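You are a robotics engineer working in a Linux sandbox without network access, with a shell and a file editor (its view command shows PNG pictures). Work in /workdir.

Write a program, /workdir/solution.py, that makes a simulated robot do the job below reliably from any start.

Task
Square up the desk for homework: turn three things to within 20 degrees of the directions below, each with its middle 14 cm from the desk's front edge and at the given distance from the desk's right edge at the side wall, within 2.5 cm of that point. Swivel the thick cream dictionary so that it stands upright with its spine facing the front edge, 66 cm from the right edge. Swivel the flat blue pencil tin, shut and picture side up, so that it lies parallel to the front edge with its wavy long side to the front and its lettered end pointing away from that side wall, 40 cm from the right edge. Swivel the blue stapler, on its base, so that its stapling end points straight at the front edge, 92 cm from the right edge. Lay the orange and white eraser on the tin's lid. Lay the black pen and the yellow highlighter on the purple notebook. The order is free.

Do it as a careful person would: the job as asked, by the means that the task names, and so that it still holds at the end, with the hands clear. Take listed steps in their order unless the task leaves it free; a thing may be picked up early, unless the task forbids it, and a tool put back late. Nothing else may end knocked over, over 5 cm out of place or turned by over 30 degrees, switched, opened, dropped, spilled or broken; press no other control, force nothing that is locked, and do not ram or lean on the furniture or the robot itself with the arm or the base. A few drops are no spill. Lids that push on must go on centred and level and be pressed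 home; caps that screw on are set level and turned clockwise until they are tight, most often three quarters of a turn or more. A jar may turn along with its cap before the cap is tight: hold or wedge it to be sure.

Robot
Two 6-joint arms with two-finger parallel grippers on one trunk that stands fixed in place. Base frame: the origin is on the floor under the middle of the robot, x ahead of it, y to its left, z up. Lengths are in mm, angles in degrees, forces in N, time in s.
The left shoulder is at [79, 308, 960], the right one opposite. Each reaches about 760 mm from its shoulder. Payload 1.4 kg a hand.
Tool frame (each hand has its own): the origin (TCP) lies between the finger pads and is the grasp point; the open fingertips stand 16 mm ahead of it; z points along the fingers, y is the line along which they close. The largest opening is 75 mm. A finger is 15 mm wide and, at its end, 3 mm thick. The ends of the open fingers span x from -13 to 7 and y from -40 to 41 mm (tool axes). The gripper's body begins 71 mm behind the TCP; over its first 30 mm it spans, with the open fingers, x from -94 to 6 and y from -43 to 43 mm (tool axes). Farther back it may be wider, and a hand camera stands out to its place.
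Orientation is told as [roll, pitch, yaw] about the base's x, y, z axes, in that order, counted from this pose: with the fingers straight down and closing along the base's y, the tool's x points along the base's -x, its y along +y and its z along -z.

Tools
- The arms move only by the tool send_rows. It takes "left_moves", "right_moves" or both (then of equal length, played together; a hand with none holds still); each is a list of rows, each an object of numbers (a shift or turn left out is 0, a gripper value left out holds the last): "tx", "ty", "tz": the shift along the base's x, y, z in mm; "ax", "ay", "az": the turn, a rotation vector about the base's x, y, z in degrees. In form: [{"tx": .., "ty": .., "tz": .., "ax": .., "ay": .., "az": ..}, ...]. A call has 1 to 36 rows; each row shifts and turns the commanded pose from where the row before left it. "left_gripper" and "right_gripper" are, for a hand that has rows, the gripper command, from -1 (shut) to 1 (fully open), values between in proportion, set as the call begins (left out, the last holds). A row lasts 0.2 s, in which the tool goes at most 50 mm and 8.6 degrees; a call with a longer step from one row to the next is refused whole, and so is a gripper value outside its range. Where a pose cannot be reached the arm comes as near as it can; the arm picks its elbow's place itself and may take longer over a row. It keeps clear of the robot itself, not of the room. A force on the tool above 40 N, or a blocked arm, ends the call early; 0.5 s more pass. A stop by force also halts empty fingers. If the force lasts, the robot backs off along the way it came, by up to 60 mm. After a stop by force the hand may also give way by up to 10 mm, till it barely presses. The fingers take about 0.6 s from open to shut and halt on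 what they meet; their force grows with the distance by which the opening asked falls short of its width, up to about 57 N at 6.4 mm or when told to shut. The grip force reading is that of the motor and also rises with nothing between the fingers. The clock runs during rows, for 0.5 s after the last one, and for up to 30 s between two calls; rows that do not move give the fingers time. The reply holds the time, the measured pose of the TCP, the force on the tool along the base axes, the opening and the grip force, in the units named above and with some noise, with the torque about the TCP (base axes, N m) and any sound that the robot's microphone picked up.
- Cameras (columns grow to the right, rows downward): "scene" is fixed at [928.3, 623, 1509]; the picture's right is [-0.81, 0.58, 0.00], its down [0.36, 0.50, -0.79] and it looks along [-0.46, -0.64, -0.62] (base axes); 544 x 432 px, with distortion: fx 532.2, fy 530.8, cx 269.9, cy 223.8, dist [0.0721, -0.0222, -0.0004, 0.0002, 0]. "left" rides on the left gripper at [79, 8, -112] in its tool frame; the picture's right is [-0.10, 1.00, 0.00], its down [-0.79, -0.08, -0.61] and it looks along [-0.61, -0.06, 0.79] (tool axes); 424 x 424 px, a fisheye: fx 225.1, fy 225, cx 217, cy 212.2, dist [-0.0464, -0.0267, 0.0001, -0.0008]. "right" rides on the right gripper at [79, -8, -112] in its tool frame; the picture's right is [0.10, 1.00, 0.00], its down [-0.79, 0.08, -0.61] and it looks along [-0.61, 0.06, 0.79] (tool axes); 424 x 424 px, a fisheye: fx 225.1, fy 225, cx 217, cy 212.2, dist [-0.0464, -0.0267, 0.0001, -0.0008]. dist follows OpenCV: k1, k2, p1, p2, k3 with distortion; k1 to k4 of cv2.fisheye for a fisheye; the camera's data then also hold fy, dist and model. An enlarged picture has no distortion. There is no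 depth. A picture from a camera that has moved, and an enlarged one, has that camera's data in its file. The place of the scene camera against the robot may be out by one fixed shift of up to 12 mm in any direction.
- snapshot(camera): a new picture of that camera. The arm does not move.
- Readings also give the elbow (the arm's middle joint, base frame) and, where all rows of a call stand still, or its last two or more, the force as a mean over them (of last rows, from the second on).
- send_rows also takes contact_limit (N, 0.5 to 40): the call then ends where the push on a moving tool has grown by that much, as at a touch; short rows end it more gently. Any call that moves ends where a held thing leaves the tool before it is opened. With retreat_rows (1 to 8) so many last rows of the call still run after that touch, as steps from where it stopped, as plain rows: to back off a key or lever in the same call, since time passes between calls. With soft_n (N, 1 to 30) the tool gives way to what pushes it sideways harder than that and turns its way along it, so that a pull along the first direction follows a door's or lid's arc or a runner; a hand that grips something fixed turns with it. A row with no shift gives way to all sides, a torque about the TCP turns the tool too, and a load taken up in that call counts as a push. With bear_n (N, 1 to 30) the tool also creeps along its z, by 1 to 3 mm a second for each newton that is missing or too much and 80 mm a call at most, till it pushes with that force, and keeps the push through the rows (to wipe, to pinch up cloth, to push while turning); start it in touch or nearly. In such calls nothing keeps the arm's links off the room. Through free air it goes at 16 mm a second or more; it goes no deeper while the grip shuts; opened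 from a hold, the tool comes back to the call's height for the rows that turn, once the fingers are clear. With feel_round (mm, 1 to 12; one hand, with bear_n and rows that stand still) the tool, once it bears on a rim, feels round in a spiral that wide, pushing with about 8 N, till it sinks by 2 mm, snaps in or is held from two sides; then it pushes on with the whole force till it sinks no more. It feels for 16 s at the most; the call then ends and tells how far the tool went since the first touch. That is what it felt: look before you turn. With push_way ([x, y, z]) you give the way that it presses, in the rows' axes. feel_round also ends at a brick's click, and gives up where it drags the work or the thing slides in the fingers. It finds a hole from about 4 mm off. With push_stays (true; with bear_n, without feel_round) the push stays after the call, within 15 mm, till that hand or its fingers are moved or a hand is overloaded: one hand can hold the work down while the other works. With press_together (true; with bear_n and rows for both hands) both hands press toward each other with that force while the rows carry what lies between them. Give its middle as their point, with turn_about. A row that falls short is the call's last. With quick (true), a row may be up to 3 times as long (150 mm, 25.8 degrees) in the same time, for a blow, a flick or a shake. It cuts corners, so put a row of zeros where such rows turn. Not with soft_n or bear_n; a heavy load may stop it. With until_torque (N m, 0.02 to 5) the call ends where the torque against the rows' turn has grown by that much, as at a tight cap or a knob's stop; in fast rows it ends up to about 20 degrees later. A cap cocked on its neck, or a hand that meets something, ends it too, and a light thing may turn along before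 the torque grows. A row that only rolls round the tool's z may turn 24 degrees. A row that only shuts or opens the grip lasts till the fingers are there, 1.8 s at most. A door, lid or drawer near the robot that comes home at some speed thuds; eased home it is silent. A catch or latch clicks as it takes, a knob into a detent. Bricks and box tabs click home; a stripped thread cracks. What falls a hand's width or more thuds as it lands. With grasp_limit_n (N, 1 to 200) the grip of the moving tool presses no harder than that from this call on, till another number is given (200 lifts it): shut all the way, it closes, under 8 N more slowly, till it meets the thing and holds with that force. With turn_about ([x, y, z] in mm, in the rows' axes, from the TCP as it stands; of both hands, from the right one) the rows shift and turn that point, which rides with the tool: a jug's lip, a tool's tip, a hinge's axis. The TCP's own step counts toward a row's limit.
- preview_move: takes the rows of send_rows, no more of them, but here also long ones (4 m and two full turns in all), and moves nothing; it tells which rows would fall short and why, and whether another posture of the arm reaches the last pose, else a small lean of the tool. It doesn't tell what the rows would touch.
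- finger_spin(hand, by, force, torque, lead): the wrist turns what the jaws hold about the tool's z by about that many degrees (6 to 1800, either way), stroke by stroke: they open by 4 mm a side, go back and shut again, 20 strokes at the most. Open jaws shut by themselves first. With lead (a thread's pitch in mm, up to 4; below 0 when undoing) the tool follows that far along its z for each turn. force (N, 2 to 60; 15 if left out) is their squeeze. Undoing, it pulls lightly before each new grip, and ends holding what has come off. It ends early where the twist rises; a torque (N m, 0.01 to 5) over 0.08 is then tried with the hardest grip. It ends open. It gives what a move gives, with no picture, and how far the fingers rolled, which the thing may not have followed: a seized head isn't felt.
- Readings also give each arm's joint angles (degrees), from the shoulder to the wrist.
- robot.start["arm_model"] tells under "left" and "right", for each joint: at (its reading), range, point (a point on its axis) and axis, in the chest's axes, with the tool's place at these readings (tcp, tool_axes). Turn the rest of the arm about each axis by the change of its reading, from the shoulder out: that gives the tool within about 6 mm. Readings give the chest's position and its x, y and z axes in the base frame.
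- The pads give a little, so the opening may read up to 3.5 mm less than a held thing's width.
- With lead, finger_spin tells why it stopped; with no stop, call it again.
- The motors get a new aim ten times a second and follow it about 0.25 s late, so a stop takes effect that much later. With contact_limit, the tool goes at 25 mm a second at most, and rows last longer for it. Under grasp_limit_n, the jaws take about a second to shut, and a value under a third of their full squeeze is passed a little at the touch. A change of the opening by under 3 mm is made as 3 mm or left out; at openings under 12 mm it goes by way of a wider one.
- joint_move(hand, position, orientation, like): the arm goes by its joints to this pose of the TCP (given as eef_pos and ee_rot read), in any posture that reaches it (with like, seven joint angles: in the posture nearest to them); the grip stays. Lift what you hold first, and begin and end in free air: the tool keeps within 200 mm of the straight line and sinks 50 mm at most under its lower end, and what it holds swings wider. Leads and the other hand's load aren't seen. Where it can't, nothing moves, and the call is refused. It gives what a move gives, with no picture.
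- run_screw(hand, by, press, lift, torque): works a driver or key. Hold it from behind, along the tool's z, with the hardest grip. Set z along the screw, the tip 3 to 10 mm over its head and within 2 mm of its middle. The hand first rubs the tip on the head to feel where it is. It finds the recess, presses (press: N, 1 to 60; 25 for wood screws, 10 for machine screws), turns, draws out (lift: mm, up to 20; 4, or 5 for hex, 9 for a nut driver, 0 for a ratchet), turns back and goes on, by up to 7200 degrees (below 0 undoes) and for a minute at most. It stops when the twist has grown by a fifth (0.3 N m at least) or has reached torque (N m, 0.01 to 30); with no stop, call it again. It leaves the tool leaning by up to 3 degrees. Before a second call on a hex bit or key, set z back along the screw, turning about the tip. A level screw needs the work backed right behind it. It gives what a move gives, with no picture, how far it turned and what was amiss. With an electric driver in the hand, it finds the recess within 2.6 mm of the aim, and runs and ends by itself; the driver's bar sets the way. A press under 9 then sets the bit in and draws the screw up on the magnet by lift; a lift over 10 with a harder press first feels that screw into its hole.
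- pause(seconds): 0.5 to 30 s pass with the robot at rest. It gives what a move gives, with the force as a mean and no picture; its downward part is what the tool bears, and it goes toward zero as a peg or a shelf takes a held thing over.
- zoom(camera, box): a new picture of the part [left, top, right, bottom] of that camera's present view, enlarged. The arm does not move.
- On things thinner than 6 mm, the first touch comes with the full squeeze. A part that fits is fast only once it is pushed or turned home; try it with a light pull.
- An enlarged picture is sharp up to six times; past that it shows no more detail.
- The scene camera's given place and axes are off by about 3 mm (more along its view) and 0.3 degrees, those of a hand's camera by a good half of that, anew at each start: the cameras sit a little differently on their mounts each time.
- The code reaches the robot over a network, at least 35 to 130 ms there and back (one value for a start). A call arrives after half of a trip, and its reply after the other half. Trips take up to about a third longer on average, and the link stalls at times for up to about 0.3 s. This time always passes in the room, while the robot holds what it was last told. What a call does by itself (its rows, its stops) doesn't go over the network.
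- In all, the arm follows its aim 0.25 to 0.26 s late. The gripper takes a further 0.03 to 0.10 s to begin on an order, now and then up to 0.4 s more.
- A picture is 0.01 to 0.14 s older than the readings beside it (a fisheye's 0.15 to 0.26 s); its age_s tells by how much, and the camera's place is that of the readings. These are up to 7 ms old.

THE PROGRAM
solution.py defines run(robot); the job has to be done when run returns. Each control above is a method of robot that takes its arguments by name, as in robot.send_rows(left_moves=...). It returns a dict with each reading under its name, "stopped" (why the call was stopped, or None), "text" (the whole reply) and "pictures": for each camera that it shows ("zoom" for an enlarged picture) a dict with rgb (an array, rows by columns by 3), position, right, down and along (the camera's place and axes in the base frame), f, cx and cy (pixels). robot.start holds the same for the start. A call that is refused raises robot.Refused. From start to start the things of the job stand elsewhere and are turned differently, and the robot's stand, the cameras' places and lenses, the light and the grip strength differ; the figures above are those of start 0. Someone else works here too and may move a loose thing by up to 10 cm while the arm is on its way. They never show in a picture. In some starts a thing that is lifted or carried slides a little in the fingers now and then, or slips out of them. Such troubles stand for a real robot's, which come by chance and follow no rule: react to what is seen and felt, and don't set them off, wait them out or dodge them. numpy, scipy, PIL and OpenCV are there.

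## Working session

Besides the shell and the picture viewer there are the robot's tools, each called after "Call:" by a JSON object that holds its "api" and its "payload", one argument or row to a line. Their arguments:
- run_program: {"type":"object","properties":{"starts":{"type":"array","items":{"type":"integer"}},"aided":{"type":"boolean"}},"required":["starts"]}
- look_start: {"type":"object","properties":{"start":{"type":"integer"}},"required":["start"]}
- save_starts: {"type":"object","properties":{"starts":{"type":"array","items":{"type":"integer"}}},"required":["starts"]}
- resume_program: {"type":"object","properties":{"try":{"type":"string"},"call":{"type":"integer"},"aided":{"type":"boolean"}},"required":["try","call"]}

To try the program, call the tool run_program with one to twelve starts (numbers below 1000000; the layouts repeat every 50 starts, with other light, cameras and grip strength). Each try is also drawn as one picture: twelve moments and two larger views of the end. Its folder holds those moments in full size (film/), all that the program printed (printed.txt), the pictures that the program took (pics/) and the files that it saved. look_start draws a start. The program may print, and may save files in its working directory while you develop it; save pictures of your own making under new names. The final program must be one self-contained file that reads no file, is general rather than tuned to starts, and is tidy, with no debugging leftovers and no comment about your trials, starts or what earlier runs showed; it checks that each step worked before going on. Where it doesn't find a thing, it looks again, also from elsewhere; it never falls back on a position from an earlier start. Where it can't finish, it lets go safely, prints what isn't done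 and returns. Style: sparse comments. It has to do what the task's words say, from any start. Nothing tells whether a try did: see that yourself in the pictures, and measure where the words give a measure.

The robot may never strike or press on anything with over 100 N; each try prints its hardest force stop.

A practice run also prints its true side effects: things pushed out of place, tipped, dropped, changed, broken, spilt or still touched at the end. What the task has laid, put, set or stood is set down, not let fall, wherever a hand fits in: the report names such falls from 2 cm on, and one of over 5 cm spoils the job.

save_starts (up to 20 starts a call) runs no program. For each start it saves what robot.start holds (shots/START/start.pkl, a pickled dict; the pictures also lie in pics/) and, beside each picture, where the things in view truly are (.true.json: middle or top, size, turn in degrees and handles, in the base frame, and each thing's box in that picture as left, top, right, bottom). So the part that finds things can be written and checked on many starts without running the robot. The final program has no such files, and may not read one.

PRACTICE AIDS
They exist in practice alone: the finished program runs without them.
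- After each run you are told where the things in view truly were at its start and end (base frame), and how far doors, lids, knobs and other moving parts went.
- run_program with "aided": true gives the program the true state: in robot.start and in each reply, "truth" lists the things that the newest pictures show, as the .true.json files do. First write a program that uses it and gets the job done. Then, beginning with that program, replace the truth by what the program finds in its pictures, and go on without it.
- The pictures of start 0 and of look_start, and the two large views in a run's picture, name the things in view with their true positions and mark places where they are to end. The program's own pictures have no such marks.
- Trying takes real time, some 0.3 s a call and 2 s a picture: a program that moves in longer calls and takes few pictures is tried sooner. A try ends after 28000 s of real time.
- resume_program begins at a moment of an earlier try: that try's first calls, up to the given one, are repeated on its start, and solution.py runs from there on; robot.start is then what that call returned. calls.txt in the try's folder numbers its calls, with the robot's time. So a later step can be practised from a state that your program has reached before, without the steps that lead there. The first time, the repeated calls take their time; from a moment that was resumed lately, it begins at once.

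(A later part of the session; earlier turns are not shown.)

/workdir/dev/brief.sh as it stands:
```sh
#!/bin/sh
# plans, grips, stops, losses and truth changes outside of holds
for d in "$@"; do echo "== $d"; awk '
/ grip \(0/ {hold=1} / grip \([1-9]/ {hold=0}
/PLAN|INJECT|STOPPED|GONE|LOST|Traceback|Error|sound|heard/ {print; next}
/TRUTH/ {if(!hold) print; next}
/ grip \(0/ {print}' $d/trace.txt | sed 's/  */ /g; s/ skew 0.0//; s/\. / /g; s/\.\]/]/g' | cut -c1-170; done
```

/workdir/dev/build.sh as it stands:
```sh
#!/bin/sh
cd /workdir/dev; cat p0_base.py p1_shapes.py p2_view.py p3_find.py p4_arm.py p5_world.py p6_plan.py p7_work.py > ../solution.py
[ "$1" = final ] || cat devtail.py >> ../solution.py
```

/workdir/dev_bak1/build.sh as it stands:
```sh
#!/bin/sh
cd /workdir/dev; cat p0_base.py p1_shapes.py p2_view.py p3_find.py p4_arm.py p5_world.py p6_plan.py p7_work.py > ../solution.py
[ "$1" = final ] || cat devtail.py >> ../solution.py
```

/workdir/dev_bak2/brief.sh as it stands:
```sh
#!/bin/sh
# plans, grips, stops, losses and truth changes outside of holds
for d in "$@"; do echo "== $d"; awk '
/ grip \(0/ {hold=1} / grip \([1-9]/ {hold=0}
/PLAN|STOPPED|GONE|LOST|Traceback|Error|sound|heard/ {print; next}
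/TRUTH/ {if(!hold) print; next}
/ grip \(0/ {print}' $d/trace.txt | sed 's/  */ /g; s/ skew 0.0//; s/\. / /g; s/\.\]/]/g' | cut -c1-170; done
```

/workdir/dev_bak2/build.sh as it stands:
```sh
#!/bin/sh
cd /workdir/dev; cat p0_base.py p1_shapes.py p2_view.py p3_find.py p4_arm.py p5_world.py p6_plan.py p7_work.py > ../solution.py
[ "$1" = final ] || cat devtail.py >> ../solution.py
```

Call:
{"api": "run_program", "payload": {
  "starts": [29,30,31,32,33,34,35,36,37,38,39]
}}

```text
start 29: the program ran to its end; ended at 214 s after 116 calls; force stops 0; side effects: none; picture: runs/025_start29/film.png
truly, at the start (base frame, mm): book middle [507.0, 113.0, 887.0], turned -45.0 degrees; desk front strip top [455.0, 140.0, 780.0], turned -90.0 degrees; stapler middle [370.0, 395.0, 796.0], turned -50.0 degrees; highlighter middle [355.0, -219.0, 788.0], turned -100.0 degrees; notebook middle [528.0, -412.0, 786.0], turned -137.0 degrees; blue pencil tin middle [479.0, -132.0, 791.0], turned -40.0 degrees; eraser middle [350.0, 153.0, 786.0], turned -120.0 degrees; pen middle [370.0, -400.0, 785.0], turned -90.0 degrees; stapler arm middle [371.0, 394.0, 821.0], turned to -0.0 degrees (shut 0.0, open 9.0); highlighter cap middle [346.0, -267.0, 788.0], turned -101.0 degrees; pencil tin lid middle [480.0, -130.0, 804.0], turned to -0.0 degrees (shut 0.0, open 130.0)
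truly, at the end (base frame, mm): book middle [457.0, 107.0, 887.0], turned -90.0 degrees; desk front strip top [455.0, 140.0, 780.0], turned -90.0 degrees; stapler middle [466.0, 369.0, 796.0], turned 0.0 degrees; highlighter middle [519.0, -428.0, 801.0], turned 147.0 degrees; notebook middle [528.0, -413.0, 786.0], turned -137.0 degrees; blue pencil tin middle [456.0, -149.0, 791.0], turned -91.0 degrees; eraser middle [457.0, -161.0, 811.0], turned -91.0 degrees; pen middle [553.0, -389.0, 798.0], turned -47.0 degrees; stapler arm middle [467.0, 368.0, 821.0], turned to -0.0 degrees (shut 0.0, open 9.0); pencil tin lid middle [458.0, -148.0, 804.0], turned to -0.0 degrees (shut 0.0, open 130.0); highlighter cap middle [478.0, -402.0, 801.0], turned 148.0 degrees
truly, parts that move: stapler arm turns from 0 (shut) to 9 (open) degrees: -0 at the start, -0 to 0.4 on the way, -0 at the end; pencil tin lid turns from 0 (shut) to 130 (open) degrees: -0 at the start, -0 to -0 on the way, -0 at the end; top drawer unit drawer slides from 0 (shut) to 445 (open) mm: 0 at the start, 0 to 0 on the way, 0 at the end; dark brown magazine cover turns from 0 (shut) to 180 (open) degrees: -0 at the start, -0 to -0 on the way, -0 at the end; navy magazine cover turns from 0 (shut) to 180 (open) degrees: -0 at the start, -0 to -0 on the way, -0 at the end; thick reading book cover turns from 0 (shut) to 180 (open) degrees: -0 at the start, -0 to -0 on the way, -0 at the end; white basketball magazine cover turns from 0 (shut) to 180 (open) degrees: -0 at the start, -0 to -0 on the way, -0 at the end; backpack zip pull turns from 0 (shut) to 175 (open) degrees: 25 at the start, 25 to 25 on the way, 25 at the end
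Done.

start 30: the program ran to its end; ended at 203 s after 126 calls; force stops 0; side effects: none; picture: runs/025_start30/film.png
truly, at the start (base frame, mm): book middle [471.0, 137.0, 887.0], turned -45.0 degrees; desk front strip top [505.0, 90.0, 780.0], turned -90.0 degrees; stapler middle [565.0, 313.0, 796.0], turned -50.0 degrees; highlighter middle [405.0, -269.0, 788.0], turned -100.0 degrees; notebook middle [601.0, -446.0, 786.0], turned 89.0 degrees; blue pencil tin middle [529.0, -182.0, 791.0], turned -40.0 degrees; eraser middle [485.0, -45.0, 786.0], turned -14.0 degrees; pen middle [420.0, -425.0, 785.0], turned 128.0 degrees; highlighter cap middle [396.0, -317.0, 788.0], turned -101.0 degrees; pencil tin lid middle [530.0, -180.0, 804.0], turned to -0.0 degrees (shut 0.0, open 130.0); stapler arm middle [566.0, 312.0, 821.0], turned to -0.0 degrees (shut 0.0, open 9.0)
truly, at the end (base frame, mm): book middle [505.0, 61.0, 887.0], turned -89.0 degrees; desk front strip top [505.0, 90.0, 780.0], turned -90.0 degrees; stapler middle [508.0, 319.0, 796.0], turned 0.0 degrees; highlighter middle [609.0, -460.0, 801.0], turned -179.0 degrees; notebook middle [602.0, -449.0, 786.0], turned 89.0 degrees; blue pencil tin middle [508.0, -201.0, 791.0], turned -90.0 degrees; eraser middle [485.0, -45.0, 786.0], turned -14.0 degrees; pen middle [589.0, -401.0, 797.0], turned 178.0 degrees; stapler arm middle [509.0, 319.0, 821.0], turned to -0.0 degrees (shut 0.0, open 9.0); pencil tin lid middle [510.0, -200.0, 804.0], turned to -0.0 degrees (shut 0.0, open 130.0); highlighter cap middle [560.0, -459.0, 801.0], turned 180.0 degrees
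truly, parts that move: pencil tin lid turns from 0 (shut) to 130 (open) degrees: -0 at the start, -0 to -0 on the way, -0 at the end; stapler arm turns from 0 (shut) to 9 (open) degrees: -0 at the start, -0 to -0 on the way, -0 at the end; top drawer unit drawer slides from 0 (shut) to 445 (open) mm: 0 at the start, 0 to 0 on the way, 0 at the end; dark brown magazine cover turns from 0 (shut) to 180 (open) degrees: -0 at the start, -0 to -0 on the way, -0 at the end; navy magazine cover turns from 0 (shut) to 180 (open) degrees: -0 at the start, -0 to -0 on the way, -0 at the end; thick reading book cover turns from 0 (shut) to 180 (open) degrees: -0 at the start, -0 to -0 on the way, -0 at the end; white basketball magazine cover turns from 0 (shut) to 180 (open) degrees: -0 at the start, -0 to -0 on the way, -0 at the end; middle drawer unit drawer slides from 0 (shut) to 445 (open) mm: 0 at the start, 0 to 0 on the way, 0 at the end
Not done: eraser

start 31: the program ran to its end; ended at 199 s after 109 calls; force stops 0; side effects: none; picture: runs/025_start31/film.png
truly, at the start (base frame, mm): book middle [520.0, 145.0, 887.0], turned -45.0 degrees; desk front strip top [505.0, 140.0, 780.0], turned -90.0 degrees; stapler middle [484.0, 416.0, 796.0], turned -50.0 degrees; highlighter middle [405.0, -219.0, 788.0], turned -100.0 degrees; notebook middle [589.0, -362.0, 786.0], turned -91.0 degrees; blue pencil tin middle [529.0, -132.0, 791.0], turned -40.0 degrees; eraser middle [393.0, 43.0, 786.0], turned 10.0 degrees; pen middle [413.0, -367.0, 785.0], turned -65.0 degrees; highlighter cap middle [396.0, -267.0, 788.0], turned -101.0 degrees; stapler arm middle [485.0, 415.0, 821.0], turned to -0.0 degrees (shut 0.0, open 9.0); pencil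 tin lid middle [530.0, -130.0, 804.0], turned to -0.0 degrees (shut 0.0, open 130.0)
truly, at the end (base frame, mm): book middle [503.0, 108.0, 887.0], turned -89.0 degrees; desk front strip top [505.0, 140.0, 780.0], turned -90.0 degrees; stapler middle [509.0, 362.0, 796.0], turned -1.0 degrees; highlighter middle [596.0, -391.0, 801.0], turned 175.0 degrees; notebook middle [589.0, -362.0, 786.0], turned -91.0 degrees; blue pencil tin middle [509.0, -155.0, 791.0], turned -90.0 degrees; eraser middle [507.0, -146.0, 811.0], turned 90.0 degrees; pen middle [578.0, -341.0, 798.0], turned -16.0 degrees; stapler arm middle [510.0, 362.0, 821.0], turned to -0.0 degrees (shut 0.0, open 9.0); pencil tin lid middle [511.0, -155.0, 804.0], turned to -0.0 degrees (shut 0.0, open 130.0); highlighter cap middle [547.0, -390.0, 801.0], turned 178.0 degrees
truly, parts that move: stapler arm turns from 0 (shut) to 9 (open) degrees: -0 at the start, -0 to -0 on the way, -0 at the end; pencil tin lid turns from 0 (shut) to 130 (open) degrees: -0 at the start, -0 to -0 on the way, -0 at the end; top drawer unit drawer slides from 0 (shut) to 445 (open) mm: 0 at the start, 0 to 0 on the way, 0 at the end; dark brown magazine cover turns from 0 (shut) to 180 (open) degrees: -0 at the start, -0 to -0 on the way, -0 at the end; navy magazine cover turns from 0 (shut) to 180 (open) degrees: -0 at the start, -0 to -0 on the way, -0 at the end; thick reading book cover turns from 0 (shut) to 180 (open) degrees: -0 at the start, -0 to -0 on the way, -0 at the end; middle drawer unit drawer slides from 0 (shut) to 445 (open) mm: 0 at the start, 0 to 0 on the way, 0 at the end; white basketball magazine cover turns from 0 (shut) to 180 (open) degrees: -0 at the start, -0 to -0 on the way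, -0 at the end
Done.

start 32: the program ran to its end; ended at 234 s after 131 calls; force stops 0; side effects: none; picture: runs/025_start32/film.png
truly, at the start (base frame, mm): book middle [429.0, 101.0, 887.0], turned -45.0 degrees; desk front strip top [505.0, 90.0, 780.0], turned -90.0 degrees; stapler middle [541.0, 334.0, 796.0], turned -50.0 degrees; highlighter middle [405.0, -269.0, 788.0], turned -100.0 degrees; notebook middle [574.0, -418.0, 786.0], turned -93.0 degrees; blue pencil tin middle [529.0, -182.0, 791.0], turned -40.0 degrees; eraser middle [396.0, -47.0, 786.0], turned 13.0 degrees; pen middle [427.0, -481.0, 785.0], turned 77.0 degrees; highlighter cap middle [396.0, -317.0, 788.0], turned -101.0 degrees; pencil tin lid middle [530.0, -180.0, 804.0], turned to -0.0 degrees (shut 0.0, open 130.0); stapler arm middle [542.0, 333.0, 821.0], turned to -0.0 degrees (shut 0.0, open 9.0)
truly, at the end (base frame, mm): book middle [508.0, 55.0, 887.0], turned -90.0 degrees; desk front strip top [505.0, 90.0, 780.0], turned -90.0 degrees; stapler middle [507.0, 319.0, 796.0], turned 0.0 degrees; highlighter middle [581.0, -445.0, 801.0], turned 135.0 degrees; notebook middle [574.0, -418.0, 786.0], turned -93.0 degrees; blue pencil tin middle [512.0, -199.0, 791.0], turned -89.0 degrees; eraser middle [514.0, -188.0, 811.0], turned 91.0 degrees; pen middle [553.0, -389.0, 798.0], turned 162.0 degrees; pencil tin lid middle [514.0, -199.0, 804.0], turned to -0.0 degrees (shut 0.0, open 130.0); stapler arm middle [508.0, 319.0, 821.0], turned to -0.0 degrees (shut 0.0, open 9.0); highlighter cap middle [532.0, -442.0, 801.0], turned -178.0 degrees
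truly, parts that move: pencil tin lid turns from 0 (shut) to 130 (open) degrees: -0 at the start, -0 to -0 on the way, -0 at the end; stapler arm turns from 0 (shut) to 9 (open) degrees: -0 at the start, -0 to -0 on the way, -0 at the end; top drawer unit drawer slides from 0 (shut) to 445 (open) mm: 0 at the start, 0 to 0 on the way, 0 at the end; dark brown magazine cover turns from 0 (shut) to 180 (open) degrees: -0 at the start, -0 to -0 on the way, -0 at the end; navy magazine cover turns from 0 (shut) to 180 (open) degrees: -0 at the start, -0 to -0 on the way, -0 at the end; thick reading book cover turns from 0 (shut) to 180 (open) degrees: -0 at the start, -0 to -0 on the way, -0 at the end; white basketball magazine cover turns from 0 (shut) to 180 (open) degrees: -0 at the start, -0 to -0 on the way, -0 at the end; backpack zip pull turns from 0 (shut) to 175 (open) degrees: 25 at the start, 25 to 25 on the way, 25 at the end
Done.

start 33: the program ran to its end; ended at 223 s after 113 calls; force stops 0; side effects: none; picture: runs/025_start33/film.png
truly, at the start (base frame, mm): book middle [515.0, 37.0, 887.0], turned -45.0 degrees; desk front strip top [455.0, 90.0, 780.0], turned -90.0 degrees; stapler middle [521.0, 285.0, 796.0], turned -50.0 degrees; highlighter middle [355.0, -269.0, 788.0], turned -100.0 degrees; notebook middle [526.0, -449.0, 786.0], turned -82.0 degrees; blue pencil tin middle [495.0, -233.0, 791.0], turned -40.0 degrees; eraser middle [342.0, 79.0, 786.0], turned -48.0 degrees; pen middle [387.0, -487.0, 785.0], turned 88.0 degrees; highlighter cap middle [346.0, -317.0, 788.0], turned -101.0 degrees; pencil tin lid middle [496.0, -231.0, 804.0], turned to -0.0 degrees (shut 0.0, open 130.0); stapler arm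 middle [522.0, 284.0, 821.0], turned to -0.0 degrees (shut 0.0, open 9.0)
truly, at the end (base frame, mm): book middle [458.0, 53.0, 887.0], turned -90.0 degrees; desk front strip top [455.0, 90.0, 780.0], turned -90.0 degrees; stapler middle [458.0, 311.0, 796.0], turned -1.0 degrees; highlighter middle [530.0, -423.0, 801.0], turned -169.0 degrees; notebook middle [526.0, -449.0, 786.0], turned -82.0 degrees; blue pencil tin middle [463.0, -200.0, 791.0], turned -91.0 degrees; eraser middle [462.0, -210.0, 811.0], turned -91.0 degrees; pen middle [517.0, -478.0, 798.0], turned -173.0 degrees; stapler arm middle [459.0, 311.0, 821.0], turned to -0.0 degrees (shut 0.0, open 9.0); pencil tin lid middle [465.0, -199.0, 804.0], turned to -0.0 degrees (shut 0.0, open 130.0); highlighter cap middle [482.0, -429.0, 801.0], turned -172.0 degrees; lead's small plug middle [652.0, 555.0, 788.0], turned 0.0 degrees
truly, parts that move: pencil tin lid turns from 0 (shut) to 130 (open) degrees: -0 at the start, -0 to -0 on the way, -0 at the end; stapler arm turns from 0 (shut) to 9 (open) degrees: -0 at the start, -0 to -0 on the way, -0 at the end; top drawer unit drawer slides from 0 (shut) to 445 (open) mm: 0 at the start, 0 to 0 on the way, 0 at the end; dark brown magazine cover turns from 0 (shut) to 180 (open) degrees: -0 at the start, -0 to -0 on the way, -0 at the end; navy magazine cover turns from 0 (shut) to 180 (open) degrees: -0 at the start, -0 to -0 on the way, -0 at the end; thick reading book cover turns from 0 (shut) to 180 (open) degrees: -0 at the start, -0 to -0 on the way, -0 at the end; white basketball magazine cover turns from 0 (shut) to 180 (open) degrees: -0 at the start, -0 to -0 on the way, -0 at the end; backpack zip pull turns from 0 (shut) to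 175 (open) degrees: 25 at the start, 25 to 25 on the way, 25 at the end
Done.

start 34: the program ran to its end; ended at 204 s after 112 calls; force stops 0; side effects: none; picture: runs/025_start34/film.png
truly, at the start (base frame, mm): book middle [492.0, 121.0, 887.0], turned -45.0 degrees; desk front strip top [505.0, 90.0, 780.0], turned -90.0 degrees; stapler middle [519.0, 295.0, 796.0], turned -50.0 degrees; highlighter middle [405.0, -269.0, 788.0], turned -100.0 degrees; notebook middle [575.0, -482.0, 786.0], turned 174.0 degrees; blue pencil tin middle [529.0, -182.0, 791.0], turned -40.0 degrees; eraser middle [388.0, 4.0, 786.0], turned 108.0 degrees; pen middle [445.0, -501.0, 785.0], turned 101.0 degrees; highlighter cap middle [396.0, -317.0, 788.0], turned -101.0 degrees; stapler arm middle [520.0, 294.0, 821.0], turned to -0.0 degrees (shut 0.0, open 9.0); pencil tin lid middle [530.0, -180.0, 804.0], turned to -0.0 degrees (shut 0.0, open 130.0)
truly, at the end (base frame, mm): book middle [507.0, 61.0, 887.0], turned -90.0 degrees; desk front strip top [505.0, 90.0, 780.0], turned -90.0 degrees; stapler middle [513.0, 317.0, 796.0], turned -1.0 degrees; highlighter middle [582.0, -455.0, 801.0], turned 175.0 degrees; notebook middle [575.0, -482.0, 786.0], turned 174.0 degrees; blue pencil tin middle [512.0, -202.0, 791.0], turned -90.0 degrees; eraser middle [509.0, -191.0, 811.0], turned 91.0 degrees; pen middle [554.0, -504.0, 798.0], turned 158.0 degrees; pencil tin lid middle [513.0, -201.0, 804.0], turned to -0.0 degrees (shut 0.0, open 130.0); stapler arm middle [515.0, 317.0, 821.0], turned to -0.0 degrees (shut 0.0, open 9.0); highlighter cap middle [533.0, -450.0, 801.0], turned 174.0 degrees
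truly, parts that move: stapler arm turns from 0 (shut) to 9 (open) degrees: -0 at the start, -0 to -0 on the way, -0 at the end; pencil tin lid turns from 0 (shut) to 130 (open) degrees: -0 at the start, -0 to -0 on the way, -0 at the end; top drawer unit drawer slides from 0 (shut) to 445 (open) mm: 0 at the start, 0 to 0 on the way, 0 at the end; dark brown magazine cover turns from 0 (shut) to 180 (open) degrees: -0 at the start, -0 to -0 on the way, -0 at the end; navy magazine cover turns from 0 (shut) to 180 (open) degrees: -0 at the start, -0 to -0 on the way, -0 at the end; thick reading book cover turns from 0 (shut) to 180 (open) degrees: -0 at the start, -0 to -0 on the way, -0 at the end; backpack zip pull turns from 0 (shut) to 175 (open) degrees: 25 at the start, 25 to 25 on the way, 25 at the end; middle drawer unit drawer slides from 0 (shut) to 445 (open) mm: 0 at the start, 0 to 0 on the way, 0 at the end
Done.

start 35: the program ran to its end; ended at 215 s after 116 calls; force stops 0; side effects: none; picture: runs/025_start35/film.png
truly, at the start (base frame, mm): book middle [657.0, 51.0, 887.0], turned -45.0 degrees; desk front strip top [555.0, 90.0, 780.0], turned -90.0 degrees; stapler middle [555.0, 255.0, 796.0], turned -50.0 degrees; highlighter middle [455.0, -269.0, 788.0], turned -100.0 degrees; notebook middle [597.0, -461.0, 786.0], turned -16.0 degrees; blue pencil tin middle [579.0, -182.0, 791.0], turned -40.0 degrees; eraser middle [446.0, -6.0, 786.0], turned -69.0 degrees; pen middle [465.0, -441.0, 785.0], turned -85.0 degrees; highlighter cap middle [446.0, -317.0, 788.0], turned -101.0 degrees; pencil tin lid middle [580.0, -180.0, 804.0], turned to -0.0 degrees (shut 0.0, open 130.0); stapler arm middle [556.0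, 254.0, 821.0], turned to -0.0 degrees (shut 0.0, open 9.0)
truly, at the end (base frame, mm): book middle [562.0, 52.0, 887.0], turned -91.0 degrees; desk front strip top [555.0, 90.0, 780.0], turned -90.0 degrees; stapler middle [562.0, 314.0, 796.0], turned -2.0 degrees; highlighter middle [604.0, -488.0, 801.0], turned 164.0 degrees; notebook middle [597.0, -462.0, 786.0], turned -16.0 degrees; blue pencil tin middle [554.0, -208.0, 791.0], turned -83.0 degrees; eraser middle [554.0, -199.0, 811.0], turned 98.0 degrees; pen middle [607.0, -441.0, 798.0], turned -16.0 degrees; pencil tin lid middle [556.0, -207.0, 804.0], turned to -0.0 degrees (shut 0.0, open 130.0); stapler arm middle [563.0, 314.0, 821.0], turned to -0.0 degrees (shut 0.0, open 9.0); highlighter cap middle [557.0, -475.0, 801.0], turned 164.0 degrees
truly, parts that move: pencil tin lid turns from 0 (shut) to 130 (open) degrees: -0 at the start, -0 to -0 on the way, -0 at the end; stapler arm turns from 0 (shut) to 9 (open) degrees: -0 at the start, -0 to -0 on the way, -0 at the end; top drawer unit drawer slides from 0 (shut) to 445 (open) mm: 0 at the start, 0 to 0 on the way, 0 at the end; dark brown magazine cover turns from 0 (shut) to 180 (open) degrees: -0 at the start, -0 to -0 on the way, -0 at the end; navy magazine cover turns from 0 (shut) to 180 (open) degrees: -0 at the start, -0 to -0 on the way, -0 at the end; thick reading book cover turns from 0 (shut) to 180 (open) degrees: -0 at the start, -0 to -0 on the way, -0 at the end; backpack zip pull turns from 0 (shut) to 175 (open) degrees: 25 at the start, 25 to 25 on the way, 25 at the end; document case lid turns from 0 (shut) to 175 (open) degrees: -0 at the start, -0 to -0 on the way, -0 at the end
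Done.

start 36: the program ran to its end; ended at 213 s after 115 calls; force stops 0; side effects: none; picture: runs/025_start36/film.png
truly, at the start (base frame, mm): book middle [484.0, 133.0, 887.0], turned -45.0 degrees; desk front strip top [455.0, 140.0, 780.0], turned -90.0 degrees; stapler middle [477.0, 339.0, 796.0], turned -50.0 degrees; highlighter middle [355.0, -219.0, 788.0], turned -100.0 degrees; notebook middle [524.0, -424.0, 786.0], turned -7.0 degrees; blue pencil tin middle [479.0, -132.0, 791.0], turned -40.0 degrees; eraser middle [437.0, -4.0, 786.0], turned -178.0 degrees; pen middle [357.0, -373.0, 785.0], turned -114.0 degrees; highlighter cap middle [346.0, -267.0, 788.0], turned -101.0 degrees; stapler arm middle [478.0, 338.0, 821.0], turned to -0.0 degrees (shut 0.0, open 9.0); pencil tin lid middle [480.0, -130.0, 804.0], turned to -0.0 degrees (shut 0.0, open 130.0)
truly, at the end (base frame, mm): book middle [456.0, 111.0, 887.0], turned -89.0 degrees; desk front strip top [455.0, 140.0, 780.0], turned -90.0 degrees; stapler middle [464.0, 368.0, 796.0], turned -1.0 degrees; highlighter middle [512.0, -403.0, 801.0], turned -105.0 degrees; notebook middle [524.0, -424.0, 786.0], turned -7.0 degrees; blue pencil tin middle [464.0, -146.0, 791.0], turned -90.0 degrees; eraser middle [453.0, -156.0, 811.0], turned -91.0 degrees; pen middle [551.0, -420.0, 798.0], turned -97.0 degrees; stapler arm middle [465.0, 368.0, 821.0], turned to -0.0 degrees (shut 0.0, open 9.0); pencil tin lid middle [465.0, -145.0, 804.0], turned to -0.0 degrees (shut 0.0, open 130.0); highlighter cap middle [493.0, -448.0, 801.0], turned -113.0 degrees
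truly, parts that move: stapler arm turns from 0 (shut) to 9 (open) degrees: -0 at the start, -0 to -0 on the way, -0 at the end; pencil tin lid turns from 0 (shut) to 130 (open) degrees: -0 at the start, -0 to -0 on the way, -0 at the end; top drawer unit drawer slides from 0 (shut) to 445 (open) mm: 0 at the start, 0 to 0 on the way, 0 at the end; dark brown magazine cover turns from 0 (shut) to 180 (open) degrees: -0 at the start, -0 to -0 on the way, -0 at the end; navy magazine cover turns from 0 (shut) to 180 (open) degrees: -0 at the start, -0 to -0 on the way, -0 at the end; thick reading book cover turns from 0 (shut) to 180 (open) degrees: -0 at the start, -0 to -0 on the way, -0 at the end; white basketball magazine cover turns from 0 (shut) to 180 (open) degrees: -0 at the start, -0 to -0 on the way, -0 at the end; backpack zip pull turns from 0 (shut) to 175 (open) degrees: 25 at the start, 25 to 25 on the way, 25 at the end
Done.

start 37: the program ran to its end; ended at 235 s after 127 calls; force stops 0; side effects: none; picture: runs/025_start37/film.png
truly, at the start (base frame, mm): book middle [563.0, 55.0, 887.0], turned -45.0 degrees; desk front strip top [505.0, 90.0, 780.0], turned -90.0 degrees; stapler middle [548.0, 328.0, 796.0], turned -50.0 degrees; highlighter middle [405.0, -269.0, 788.0], turned -100.0 degrees; notebook middle [590.0, -440.0, 786.0], turned -90.0 degrees; blue pencil tin middle [548.0, -209.0, 791.0], turned -40.0 degrees; eraser middle [384.0, -35.0, 786.0], turned -73.0 degrees; pen middle [439.0, -485.0, 785.0], turned -114.0 degrees; highlighter cap middle [396.0, -317.0, 788.0], turned -101.0 degrees; stapler arm middle [549.0, 327.0, 821.0], turned to -0.0 degrees (shut 0.0, open 9.0); pencil tin lid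 middle [549.0, -207.0, 804.0], turned to -0.0 degrees (shut 0.0, open 130.0)
truly, at the end (base frame, mm): book middle [511.0, 47.0, 887.0], turned -90.0 degrees; desk front strip top [505.0, 90.0, 780.0], turned -90.0 degrees; stapler middle [512.0, 315.0, 796.0], turned 0.0 degrees; highlighter middle [597.0, -413.0, 801.0], turned -173.0 degrees; notebook middle [590.0, -441.0, 786.0], turned -90.0 degrees; blue pencil tin middle [518.0, -207.0, 791.0], turned -91.0 degrees; eraser middle [511.0, -217.0, 811.0], turned -90.0 degrees; pen middle [594.0, -474.0, 798.0], turned -1.0 degrees; pencil tin lid middle [519.0, -206.0, 804.0], turned to -0.0 degrees (shut 0.0, open 130.0); stapler arm middle [513.0, 315.0, 821.0], turned to -0.0 degrees (shut 0.0, open 9.0); highlighter cap middle [549.0, -413.0, 801.0], turned 180.0 degrees
truly, parts that move: stapler arm turns from 0 (shut) to 9 (open) degrees: -0 at the start, -0 to -0 on the way, -0 at the end; pencil tin lid turns from 0 (shut) to 130 (open) degrees: -0 at the start, -0 to -0 on the way, -0 at the end; top drawer unit drawer slides from 0 (shut) to 445 (open) mm: 0 at the start, 0 to 0 on the way, 0 at the end; dark brown magazine cover turns from 0 (shut) to 180 (open) degrees: -0 at the start, -0 to -0 on the way, -0 at the end; navy magazine cover turns from 0 (shut) to 180 (open) degrees: -0 at the start, -0 to -0 on the way, -0 at the end; white basketball magazine cover turns from 0 (shut) to 180 (open) degrees: -0 at the start, -0 to -0 on the way, -0 at the end; thick reading book cover turns from 0 (shut) to 180 (open) degrees: -0 at the start, -0 to -0 on the way, -0 at the end; backpack zip pull turns from 0 (shut) to 175 (open) degrees: 25 at the start, 25 to 25 on the way, 25 at the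 end
Interrupted: the fingers did not close on it
Done.

start 38: the simulator could not run this start; take another

start 39: the program ran to its end; ended at 223 s after 115 calls; force stops 0; side effects: none; picture: runs/025_start39/film.png
truly, at the start (base frame, mm): book middle [504.0, 238.0, 887.0], turned -45.0 degrees; desk front strip top [555.0, 190.0, 780.0], turned -90.0 degrees; stapler middle [658.0, 474.0, 796.0], turned -50.0 degrees; highlighter middle [455.0, -169.0, 788.0], turned -100.0 degrees; notebook middle [610.0, -335.0, 786.0], turned -89.0 degrees; blue pencil tin middle [579.0, -82.0, 791.0], turned -40.0 degrees; eraser middle [454.0, 67.0, 786.0], turned 111.0 degrees; pen middle [457.0, -320.0, 785.0], turned 87.0 degrees; highlighter cap middle [446.0, -217.0, 788.0], turned -101.0 degrees; pencil tin lid middle [580.0, -80.0, 804.0], turned to -0.0 degrees (shut 0.0, open 130.0); stapler arm middle [659.0, 473.0, 821.0], turned to -0.0 degrees (shut 0.0, open 9.0)
truly, at the end (base frame, mm): book middle [560.0, 164.0, 887.0], turned -90.0 degrees; desk front strip top [555.0, 190.0, 780.0], turned -90.0 degrees; stapler middle [565.0, 422.0, 796.0], turned -2.0 degrees; highlighter middle [614.0, -359.0, 801.0], turned 178.0 degrees; notebook middle [610.0, -335.0, 786.0], turned -89.0 degrees; blue pencil tin middle [555.0, -101.0, 791.0], turned -84.0 degrees; eraser middle [558.0, -90.0, 811.0], turned 81.0 degrees; pen middle [577.0, -307.0, 798.0], turned 164.0 degrees; highlighter cap middle [565.0, -360.0, 801.0], turned -180.0 degrees; pencil tin lid middle [557.0, -100.0, 804.0], turned to -0.0 degrees (shut 0.0, open 130.0); stapler arm middle [566.0, 422.0, 821.0], turned to -0.0 degrees (shut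 0.0, open 9.0)
truly, parts that move: pencil tin lid turns from 0 (shut) to 130 (open) degrees: -0 at the start, -0 to -0 on the way, -0 at the end; stapler arm turns from 0 (shut) to 9 (open) degrees: -0 at the start, -0 to -0 on the way, -0 at the end; top drawer unit drawer slides from 0 (shut) to 445 (open) mm: 0 at the start, 0 to 0 on the way, 0 at the end; dark brown magazine cover turns from 0 (shut) to 180 (open) degrees: -0 at the start, -0 to -0 on the way, -0 at the end; navy magazine cover turns from 0 (shut) to 180 (open) degrees: -0 at the start, -0 to -0 on the way, -0 at the end; thick reading book cover turns from 0 (shut) to 180 (open) degrees: -0 at the start, -0 to -0 on the way, -0 at the end; white basketball magazine cover turns from 0 (shut) to 180 (open) degrees: -0 at the start, -0 to -0 on the way, -0 at the end; backpack zip pull turns from 0 (shut) to 175 (open) degrees: 25 at the start, 25 to 25 on the way, 25 at the end
Done.
```

View /workdir/runs/025_start30/film.png

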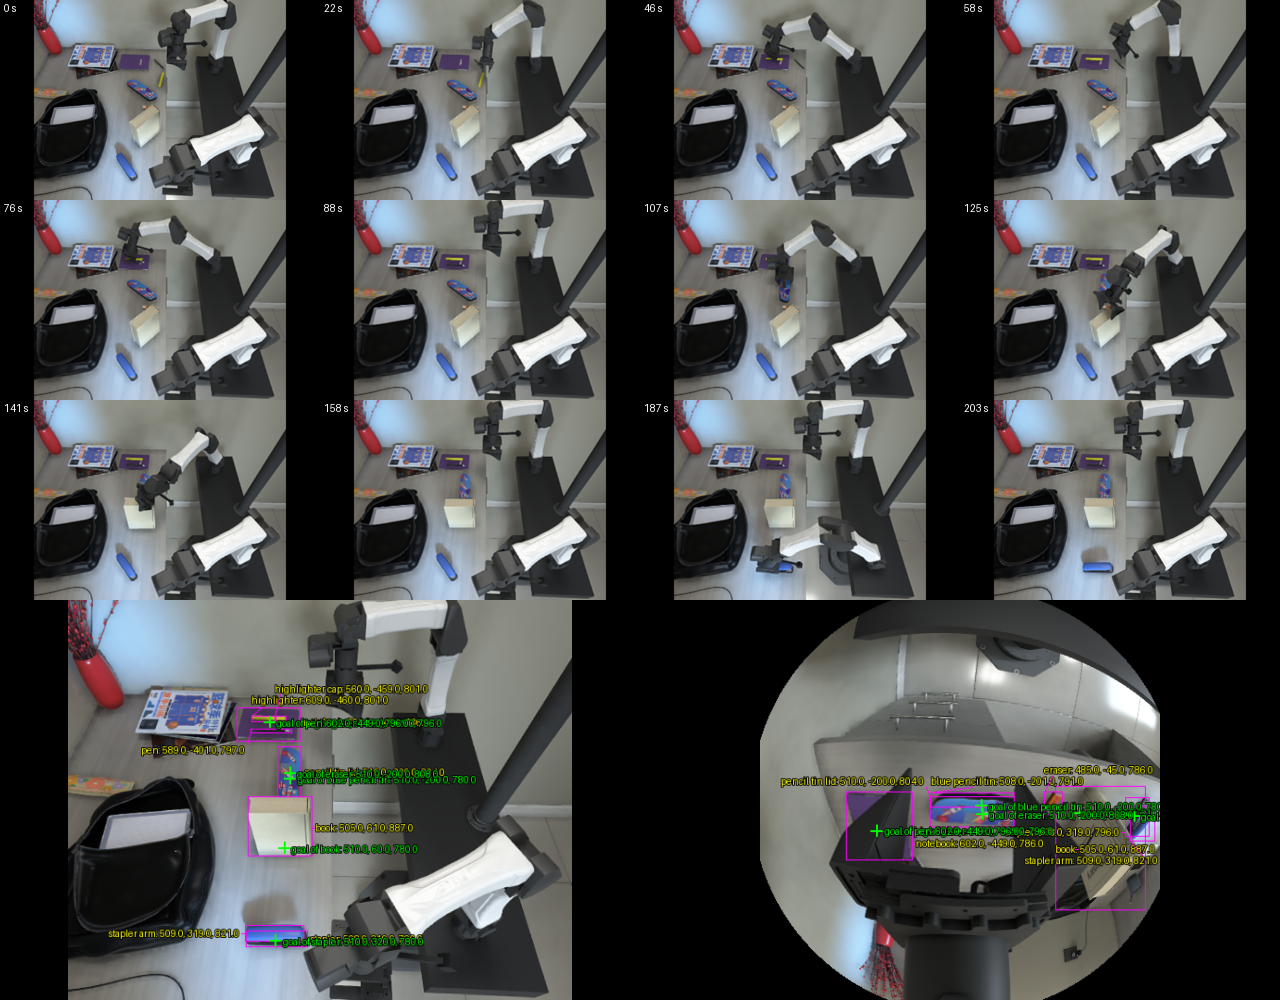

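```bash
cd /workdir; sh dev/build.sh
```

```text
(no output)
```

Call:
{"api": "run_program", "payload": {
  "starts": [30,37],
  "aided": true
}}

```text
start 30: the program ran to its end; ended at 215 s after 137 calls; force stops 0; side effects: none; picture: runs/026_start30/film.png
truly, at the start (base frame, mm): book middle [471.0, 137.0, 887.0], turned -45.0 degrees; desk front strip top [505.0, 90.0, 780.0], turned -90.0 degrees; stapler middle [565.0, 313.0, 796.0], turned -50.0 degrees; highlighter middle [405.0, -269.0, 788.0], turned -100.0 degrees; notebook middle [601.0, -446.0, 786.0], turned 89.0 degrees; blue pencil tin middle [529.0, -182.0, 791.0], turned -40.0 degrees; eraser middle [485.0, -45.0, 786.0], turned -14.0 degrees; pen middle [420.0, -425.0, 785.0], turned 128.0 degrees; highlighter cap middle [396.0, -317.0, 788.0], turned -101.0 degrees; pencil tin lid middle [530.0, -180.0, 804.0], turned to -0.0 degrees (shut 0.0, open 130.0); stapler arm middle [566.0, 312.0, 821.0], turned to -0.0 degrees (shut 0.0, open 9.0)
truly, at the end (base frame, mm): book middle [506.0, 58.0, 887.0], turned -89.0 degrees; desk front strip top [505.0, 90.0, 780.0], turned -90.0 degrees; stapler middle [512.0, 323.0, 796.0], turned 0.0 degrees; highlighter middle [607.0, -457.0, 801.0], turned -179.0 degrees; notebook middle [601.0, -447.0, 786.0], turned 89.0 degrees; blue pencil tin middle [511.0, -201.0, 791.0], turned -90.0 degrees; eraser middle [485.0, -45.0, 786.0], turned -14.0 degrees; pen middle [587.0, -400.0, 798.0], turned 179.0 degrees; stapler arm middle [514.0, 323.0, 821.0], turned to -0.0 degrees (shut 0.0, open 9.0); pencil tin lid middle [513.0, -200.0, 804.0], turned to -0.0 degrees (shut 0.0, open 130.0); highlighter cap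 middle [559.0, -457.0, 801.0], turned 180.0 degrees
truly, parts that move: pencil tin lid turns from 0 (shut) to 130 (open) degrees: -0 at the start, -0 to -0 on the way, -0 at the end; stapler arm turns from 0 (shut) to 9 (open) degrees: -0 at the start, -0 to -0 on the way, -0 at the end; top drawer unit drawer slides from 0 (shut) to 445 (open) mm: 0 at the start, 0 to 0 on the way, 0 at the end; dark brown magazine cover turns from 0 (shut) to 180 (open) degrees: -0 at the start, -0 to -0 on the way, -0 at the end; navy magazine cover turns from 0 (shut) to 180 (open) degrees: -0 at the start, -0 to -0 on the way, -0 at the end; thick reading book cover turns from 0 (shut) to 180 (open) degrees: -0 at the start, -0 to -0 on the way, -0 at the end; white basketball magazine cover turns from 0 (shut) to 180 (open) degrees: -0 at the start, -0 to -0 on the way, -0 at the end; middle drawer unit drawer slides from 0 (shut) to 445 (open) mm: 0 at the start, 0 to 0 on the way, 0 at the end
Not done: eraser
calls 138 pics 66 cpu 46

start 37: the program ran to its end; ended at 266 s after 146 calls; force stops 0; side effects: none; picture: runs/026_start37/film.png
truly, at the start (base frame, mm): book middle [563.0, 55.0, 887.0], turned -45.0 degrees; desk front strip top [505.0, 90.0, 780.0], turned -90.0 degrees; stapler middle [548.0, 328.0, 796.0], turned -50.0 degrees; highlighter middle [405.0, -269.0, 788.0], turned -100.0 degrees; notebook middle [590.0, -440.0, 786.0], turned -90.0 degrees; blue pencil tin middle [548.0, -209.0, 791.0], turned -40.0 degrees; eraser middle [384.0, -35.0, 786.0], turned -73.0 degrees; pen middle [439.0, -485.0, 785.0], turned -114.0 degrees; highlighter cap middle [396.0, -317.0, 788.0], turned -101.0 degrees; stapler arm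 middle [549.0, 327.0, 821.0], turned to -0.0 degrees (shut 0.0, open 9.0); pencil tin lid middle [549.0, -207.0, 804.0], turned to -0.0 degrees (shut 0.0, open 130.0)
truly, at the end (base frame, mm): book middle [511.0, 51.0, 887.0], turned -90.0 degrees; desk front strip top [505.0, 90.0, 780.0], turned -90.0 degrees; stapler middle [515.0, 316.0, 796.0], turned 0.0 degrees; highlighter middle [600.0, -414.0, 801.0], turned -178.0 degrees; notebook middle [590.0, -441.0, 786.0], turned -90.0 degrees; blue pencil tin middle [508.0, -207.0, 791.0], turned -91.0 degrees; eraser middle [509.0, -215.0, 811.0], turned -91.0 degrees; pen middle [588.0, -471.0, 798.0], turned -1.0 degrees; pencil tin lid middle [510.0, -207.0, 804.0], turned to -0.0 degrees (shut 0.0, open 130.0); stapler arm middle [516.0, 316.0, 821.0], turned to -0.0 degrees (shut 0.0, open 9.0); highlighter cap middle [551.0, -413.0, 801.0], turned -180.0 degrees
truly, parts that move: stapler arm turns from 0 (shut) to 9 (open) degrees: -0 at the start, -0 to -0 on the way, -0 at the end; pencil tin lid turns from 0 (shut) to 130 (open) degrees: -0 at the start, -0 to -0 on the way, -0 at the end; top drawer unit drawer slides from 0 (shut) to 445 (open) mm: 0 at the start, 0 to 0 on the way, 0 at the end; dark brown magazine cover turns from 0 (shut) to 180 (open) degrees: -0 at the start, -0 to -0 on the way, -0 at the end; navy magazine cover turns from 0 (shut) to 180 (open) degrees: -0 at the start, -0 to -0 on the way, -0 at the end; white basketball magazine cover turns from 0 (shut) to 180 (open) degrees: -0 at the start, -0 to -0 on the way, -0 at the end; thick reading book cover turns from 0 (shut) to 180 (open) degrees: -0 at the start, -0 to -0 on the way, -0 at the end; backpack zip pull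 turns from 0 (shut) to 175 (open) degrees: 25 at the start, 25 to 25 on the way, 25 at the end
Interrupted: the fingers did not close on it
Interrupted: the fingers did not close on it
Done.
calls 147 pics 47 cpu 31
```

```bash
cd /workdir; cp final_v2.py solution.py; sh dev/brief.sh runs/026_start30 | grep -v " look " ; sh dev/brief.sh runs/026_start30 | grep " look " | tail -22; sh dev/brief.sh runs/026_start37
```

```text
== runs/026_start30
11 PLAN highlighter right lean 25 tip [0 0 0] cost 0.9 [ 404.3 -280.4 79.7 0 ] -> [ 600.3 -469.8 -0.9 13 ]
19 TRUTH highlighter [ 405 -269 788 -100] -> [ 403 -268 789 -9]
19 grip (0, 25) 16.3 24.9
33 PLAN pen right lean 20 tip [0 0 0] cost 1.9 [ 425.5 -438.9 128.9 0 ] -> [ 600.9 -403.7 179 13 ]
40 grip (0, 25) 8.9 25.1
53 PLAN tin right lean 10 tip [25 2 5] cost 1.2 [ 528.5 -189.1 320.2 0 ] -> [ 510.1 -207.6 270.1 0 ]
63 grip (0, 25) 66.2 24.9
73 PLAN book right lean 50 tip [ 0 0 175] cost 2.6 [469.9 130 45.2 0 ] -> [509.5 52.7 0.1 0 ]
82 grip (0, 200) 51.8 51.0
97 PLAN stapler left lean 20 tip [20 0 4] cost 0.7 [564.7 305.4 310.1 0 ] -> [510.2 312.6 360 0 ]
100 TRUTH stapler [565 313 796 -50] -> [583 373 796 -30]
109 PLAN stapler left lean 20 tip [-10 0 4] cost 0.6 [583 365.7 329.6 0 ] -> [510.7 312.6 360 0 ]
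117 grip (0, 25) 37.4 25.8
129 PLAN none ['eraser']
137 PLAN none ['eraser']
101 look left des:0.98/30 boo:0.99/84 sta*:0.84/98 LOST ['eraser'] [581.3 362.4 328.3 0 ] dz 85.3
104 look left des:0.97/49 boo:0.93/88 sta*:0.92/78 LOST ['eraser'] [582.5 364.8 329.5 0 ] dz 125.9
106 look scene des:0.92/82 not:0.98/195 tin:0.99/73 hig:0.99/87 pen:0.77/81 LOST ['eraser'] 
107 look scene des:1.00/107 boo:0.78/231 not:0.99/71 tin:0.99/98 pen:0.75/35 LOST ['eraser'] 
108 look scene des:0.96/89 boo:0.78/255 sta:0.98/8 LOST ['eraser'] 
109 look scene des:0.89/45 boo:0.96/44 sta:0.85/98 LOST ['eraser'] 
111 look left des:0.94/39 boo:0.92/94 sta*:0.90/62 LOST ['eraser'] [583.5 366.2 329.6 0 ] dz 134.7
113 look left boo:0.97/66 sta*:0.94/76 LOST ['eraser'] [582.7 366.9 330 0 ] dz 88.4
116 look left boo:0.99/34 sta:0.73/66 LOST ['eraser'] dz 19.9
124 look left des:0.80/75 boo:0.91/86 sta*:0.82/58 LOST ['eraser'] [513.5 316.5 -0.2 0 ] dz 130.5
126 look scene des:0.92/82 not:0.98/195 tin:0.99/73 hig:0.99/87 pen:0.77/81 LOST ['eraser'] 
127 look scene des:1.00/107 boo:0.85/230 not:1.00/71 tin:0.99/99 pen:0.79/35 LOST ['eraser'] 
128 look scene des:0.94/90 boo:0.82/255 sta:0.94/54 LOST ['eraser'] 
129 look scene des:0.90/47 boo:0.98/44 sta:0.93/99 LOST ['eraser'] 
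130 look scene des:0.93/82 not:0.99/195 tin*:0.99/73 hig*:0.99/87 pen*:0.80/81 LOST ['eraser'] [ 601 -462.4 -0.7 13 ] 
131 look scene des:1.00/107 boo*:0.84/230 not:0.99/71 tin*:0.99/99 pen*:0.78/36 LOST ['eraser'] [ 601 -462.4 -0.7 13 ] 
132 look scene des:0.95/90 boo*:0.83/255 sta*:0.93/53 LOST ['eraser'] [ 601 -462.4 -0.7 13 ] 
133 look scene des:0.90/47 boo*:0.97/44 sta*:0.93/99 LOST ['eraser'] [ 601 -462.4 -0.7 13 ] 
134 look scene des:0.93/82 not:0.99/195 tin:0.99/73 hig:0.99/87 pen:0.79/81 LOST ['eraser'] 
135 look scene des:1.00/107 boo:0.84/230 not:0.99/71 tin:0.99/99 pen:0.76/35 LOST ['eraser'] 
136 look scene des:0.95/90 boo:0.83/255 sta:0.94/54 LOST ['eraser'] 
137 look scene des:0.90/47 boo:0.97/45 sta:0.93/99 LOST ['eraser'] 
== runs/026_start37
1 look scene des:0.97/83 boo:0.92/111 not:0.99/48 tin:0.97/27 sta:0.99/41 hig:0.97/17 pen:0.95/14 LOST ['eraser'] 
2 look scene des:0.93/89 boo:0.87/61 not:0.99/183 tin:0.97/100 hig:1.00/66 pen:0.77/51 LOST ['eraser'] [553.5 342.2 310.2 0 ] 
5 PLAN highlighter right lean 20 tip [0 0 0] cost 0.8 [ 407.5 -266.2 79.7 0 ] -> [ 593.2 -405.7 0.3 13 ]
13 grip (0, 25) 16.4 21.6
22 PLAN pen right lean 25 tip [0 0 0] cost 2.4 [ 446.8 -468.7 66.5 0 ] -> [ 592.2 -458.4 180 13 ]
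25 TRUTH pen [ 439 -485 785 -114] -> [ 414 -444 784 -112]
29 PLAN pen right lean 25 tip [0 0 0] cost 1.5 [ 418.6 -429.7 68.4 0 ] -> [ 592.2 -458.3 180.1 13 ]
39 TRUTH pen [ 414 -444 784 -112] -> [ 409 -442 785 -112]
39 grip (0, 25) 8.8 35.6
48 PLAN tin right lean 15 tip [25 2 5] cost 1.6 [ 552.1 -197 320.2 0 ] -> [ 512.3 -193.2 270.1 0 ]
56 grip (0, 25) 66.4 21.6
61 PLAN eraser right lean 15 tip [0 0 0] cost 0.3 [383.6 -13.6 106.9 0 ] -> [ 513.2 -196 89.8 25 ]
70 grip (0, 25) 31.4 21.6
74 PLAN eraser right lean 15 tip [0 0 0] cost 0.3 [383.6 -13.9 106.9 0 ] -> [ 514.4 -194.7 89.3 25 ]
81 grip (0, 25) 35.0 20.9
85 PLAN eraser right lean 25 tip [0 0 0] cost 1.0 [383.9 -13.6 106.9 0 ] -> [ 514.6 -194.3 89.3 25 ]
96 TRUTH eraser [384 -35 786 -73] -> [389 -34 786 -73]
96 grip (0, 25) 21.2 21.2
104 PLAN book right lean 50 tip [ 0 0 175] cost 2.5 [565.9 67.7 45.9 0 ] -> [515.2 66.8 0 0 ]
112 grip (0, 200) 52.0 56.2
123 PLAN stapler left lean 15 tip [20 0 4] cost 0.6 [552.8 340.9 309.3 0 ] -> [513.3 327.5 360.1 0 ]
135 grip (0, 25) 37.6 22.0
141 PLAN none []
146 PLAN none []
```

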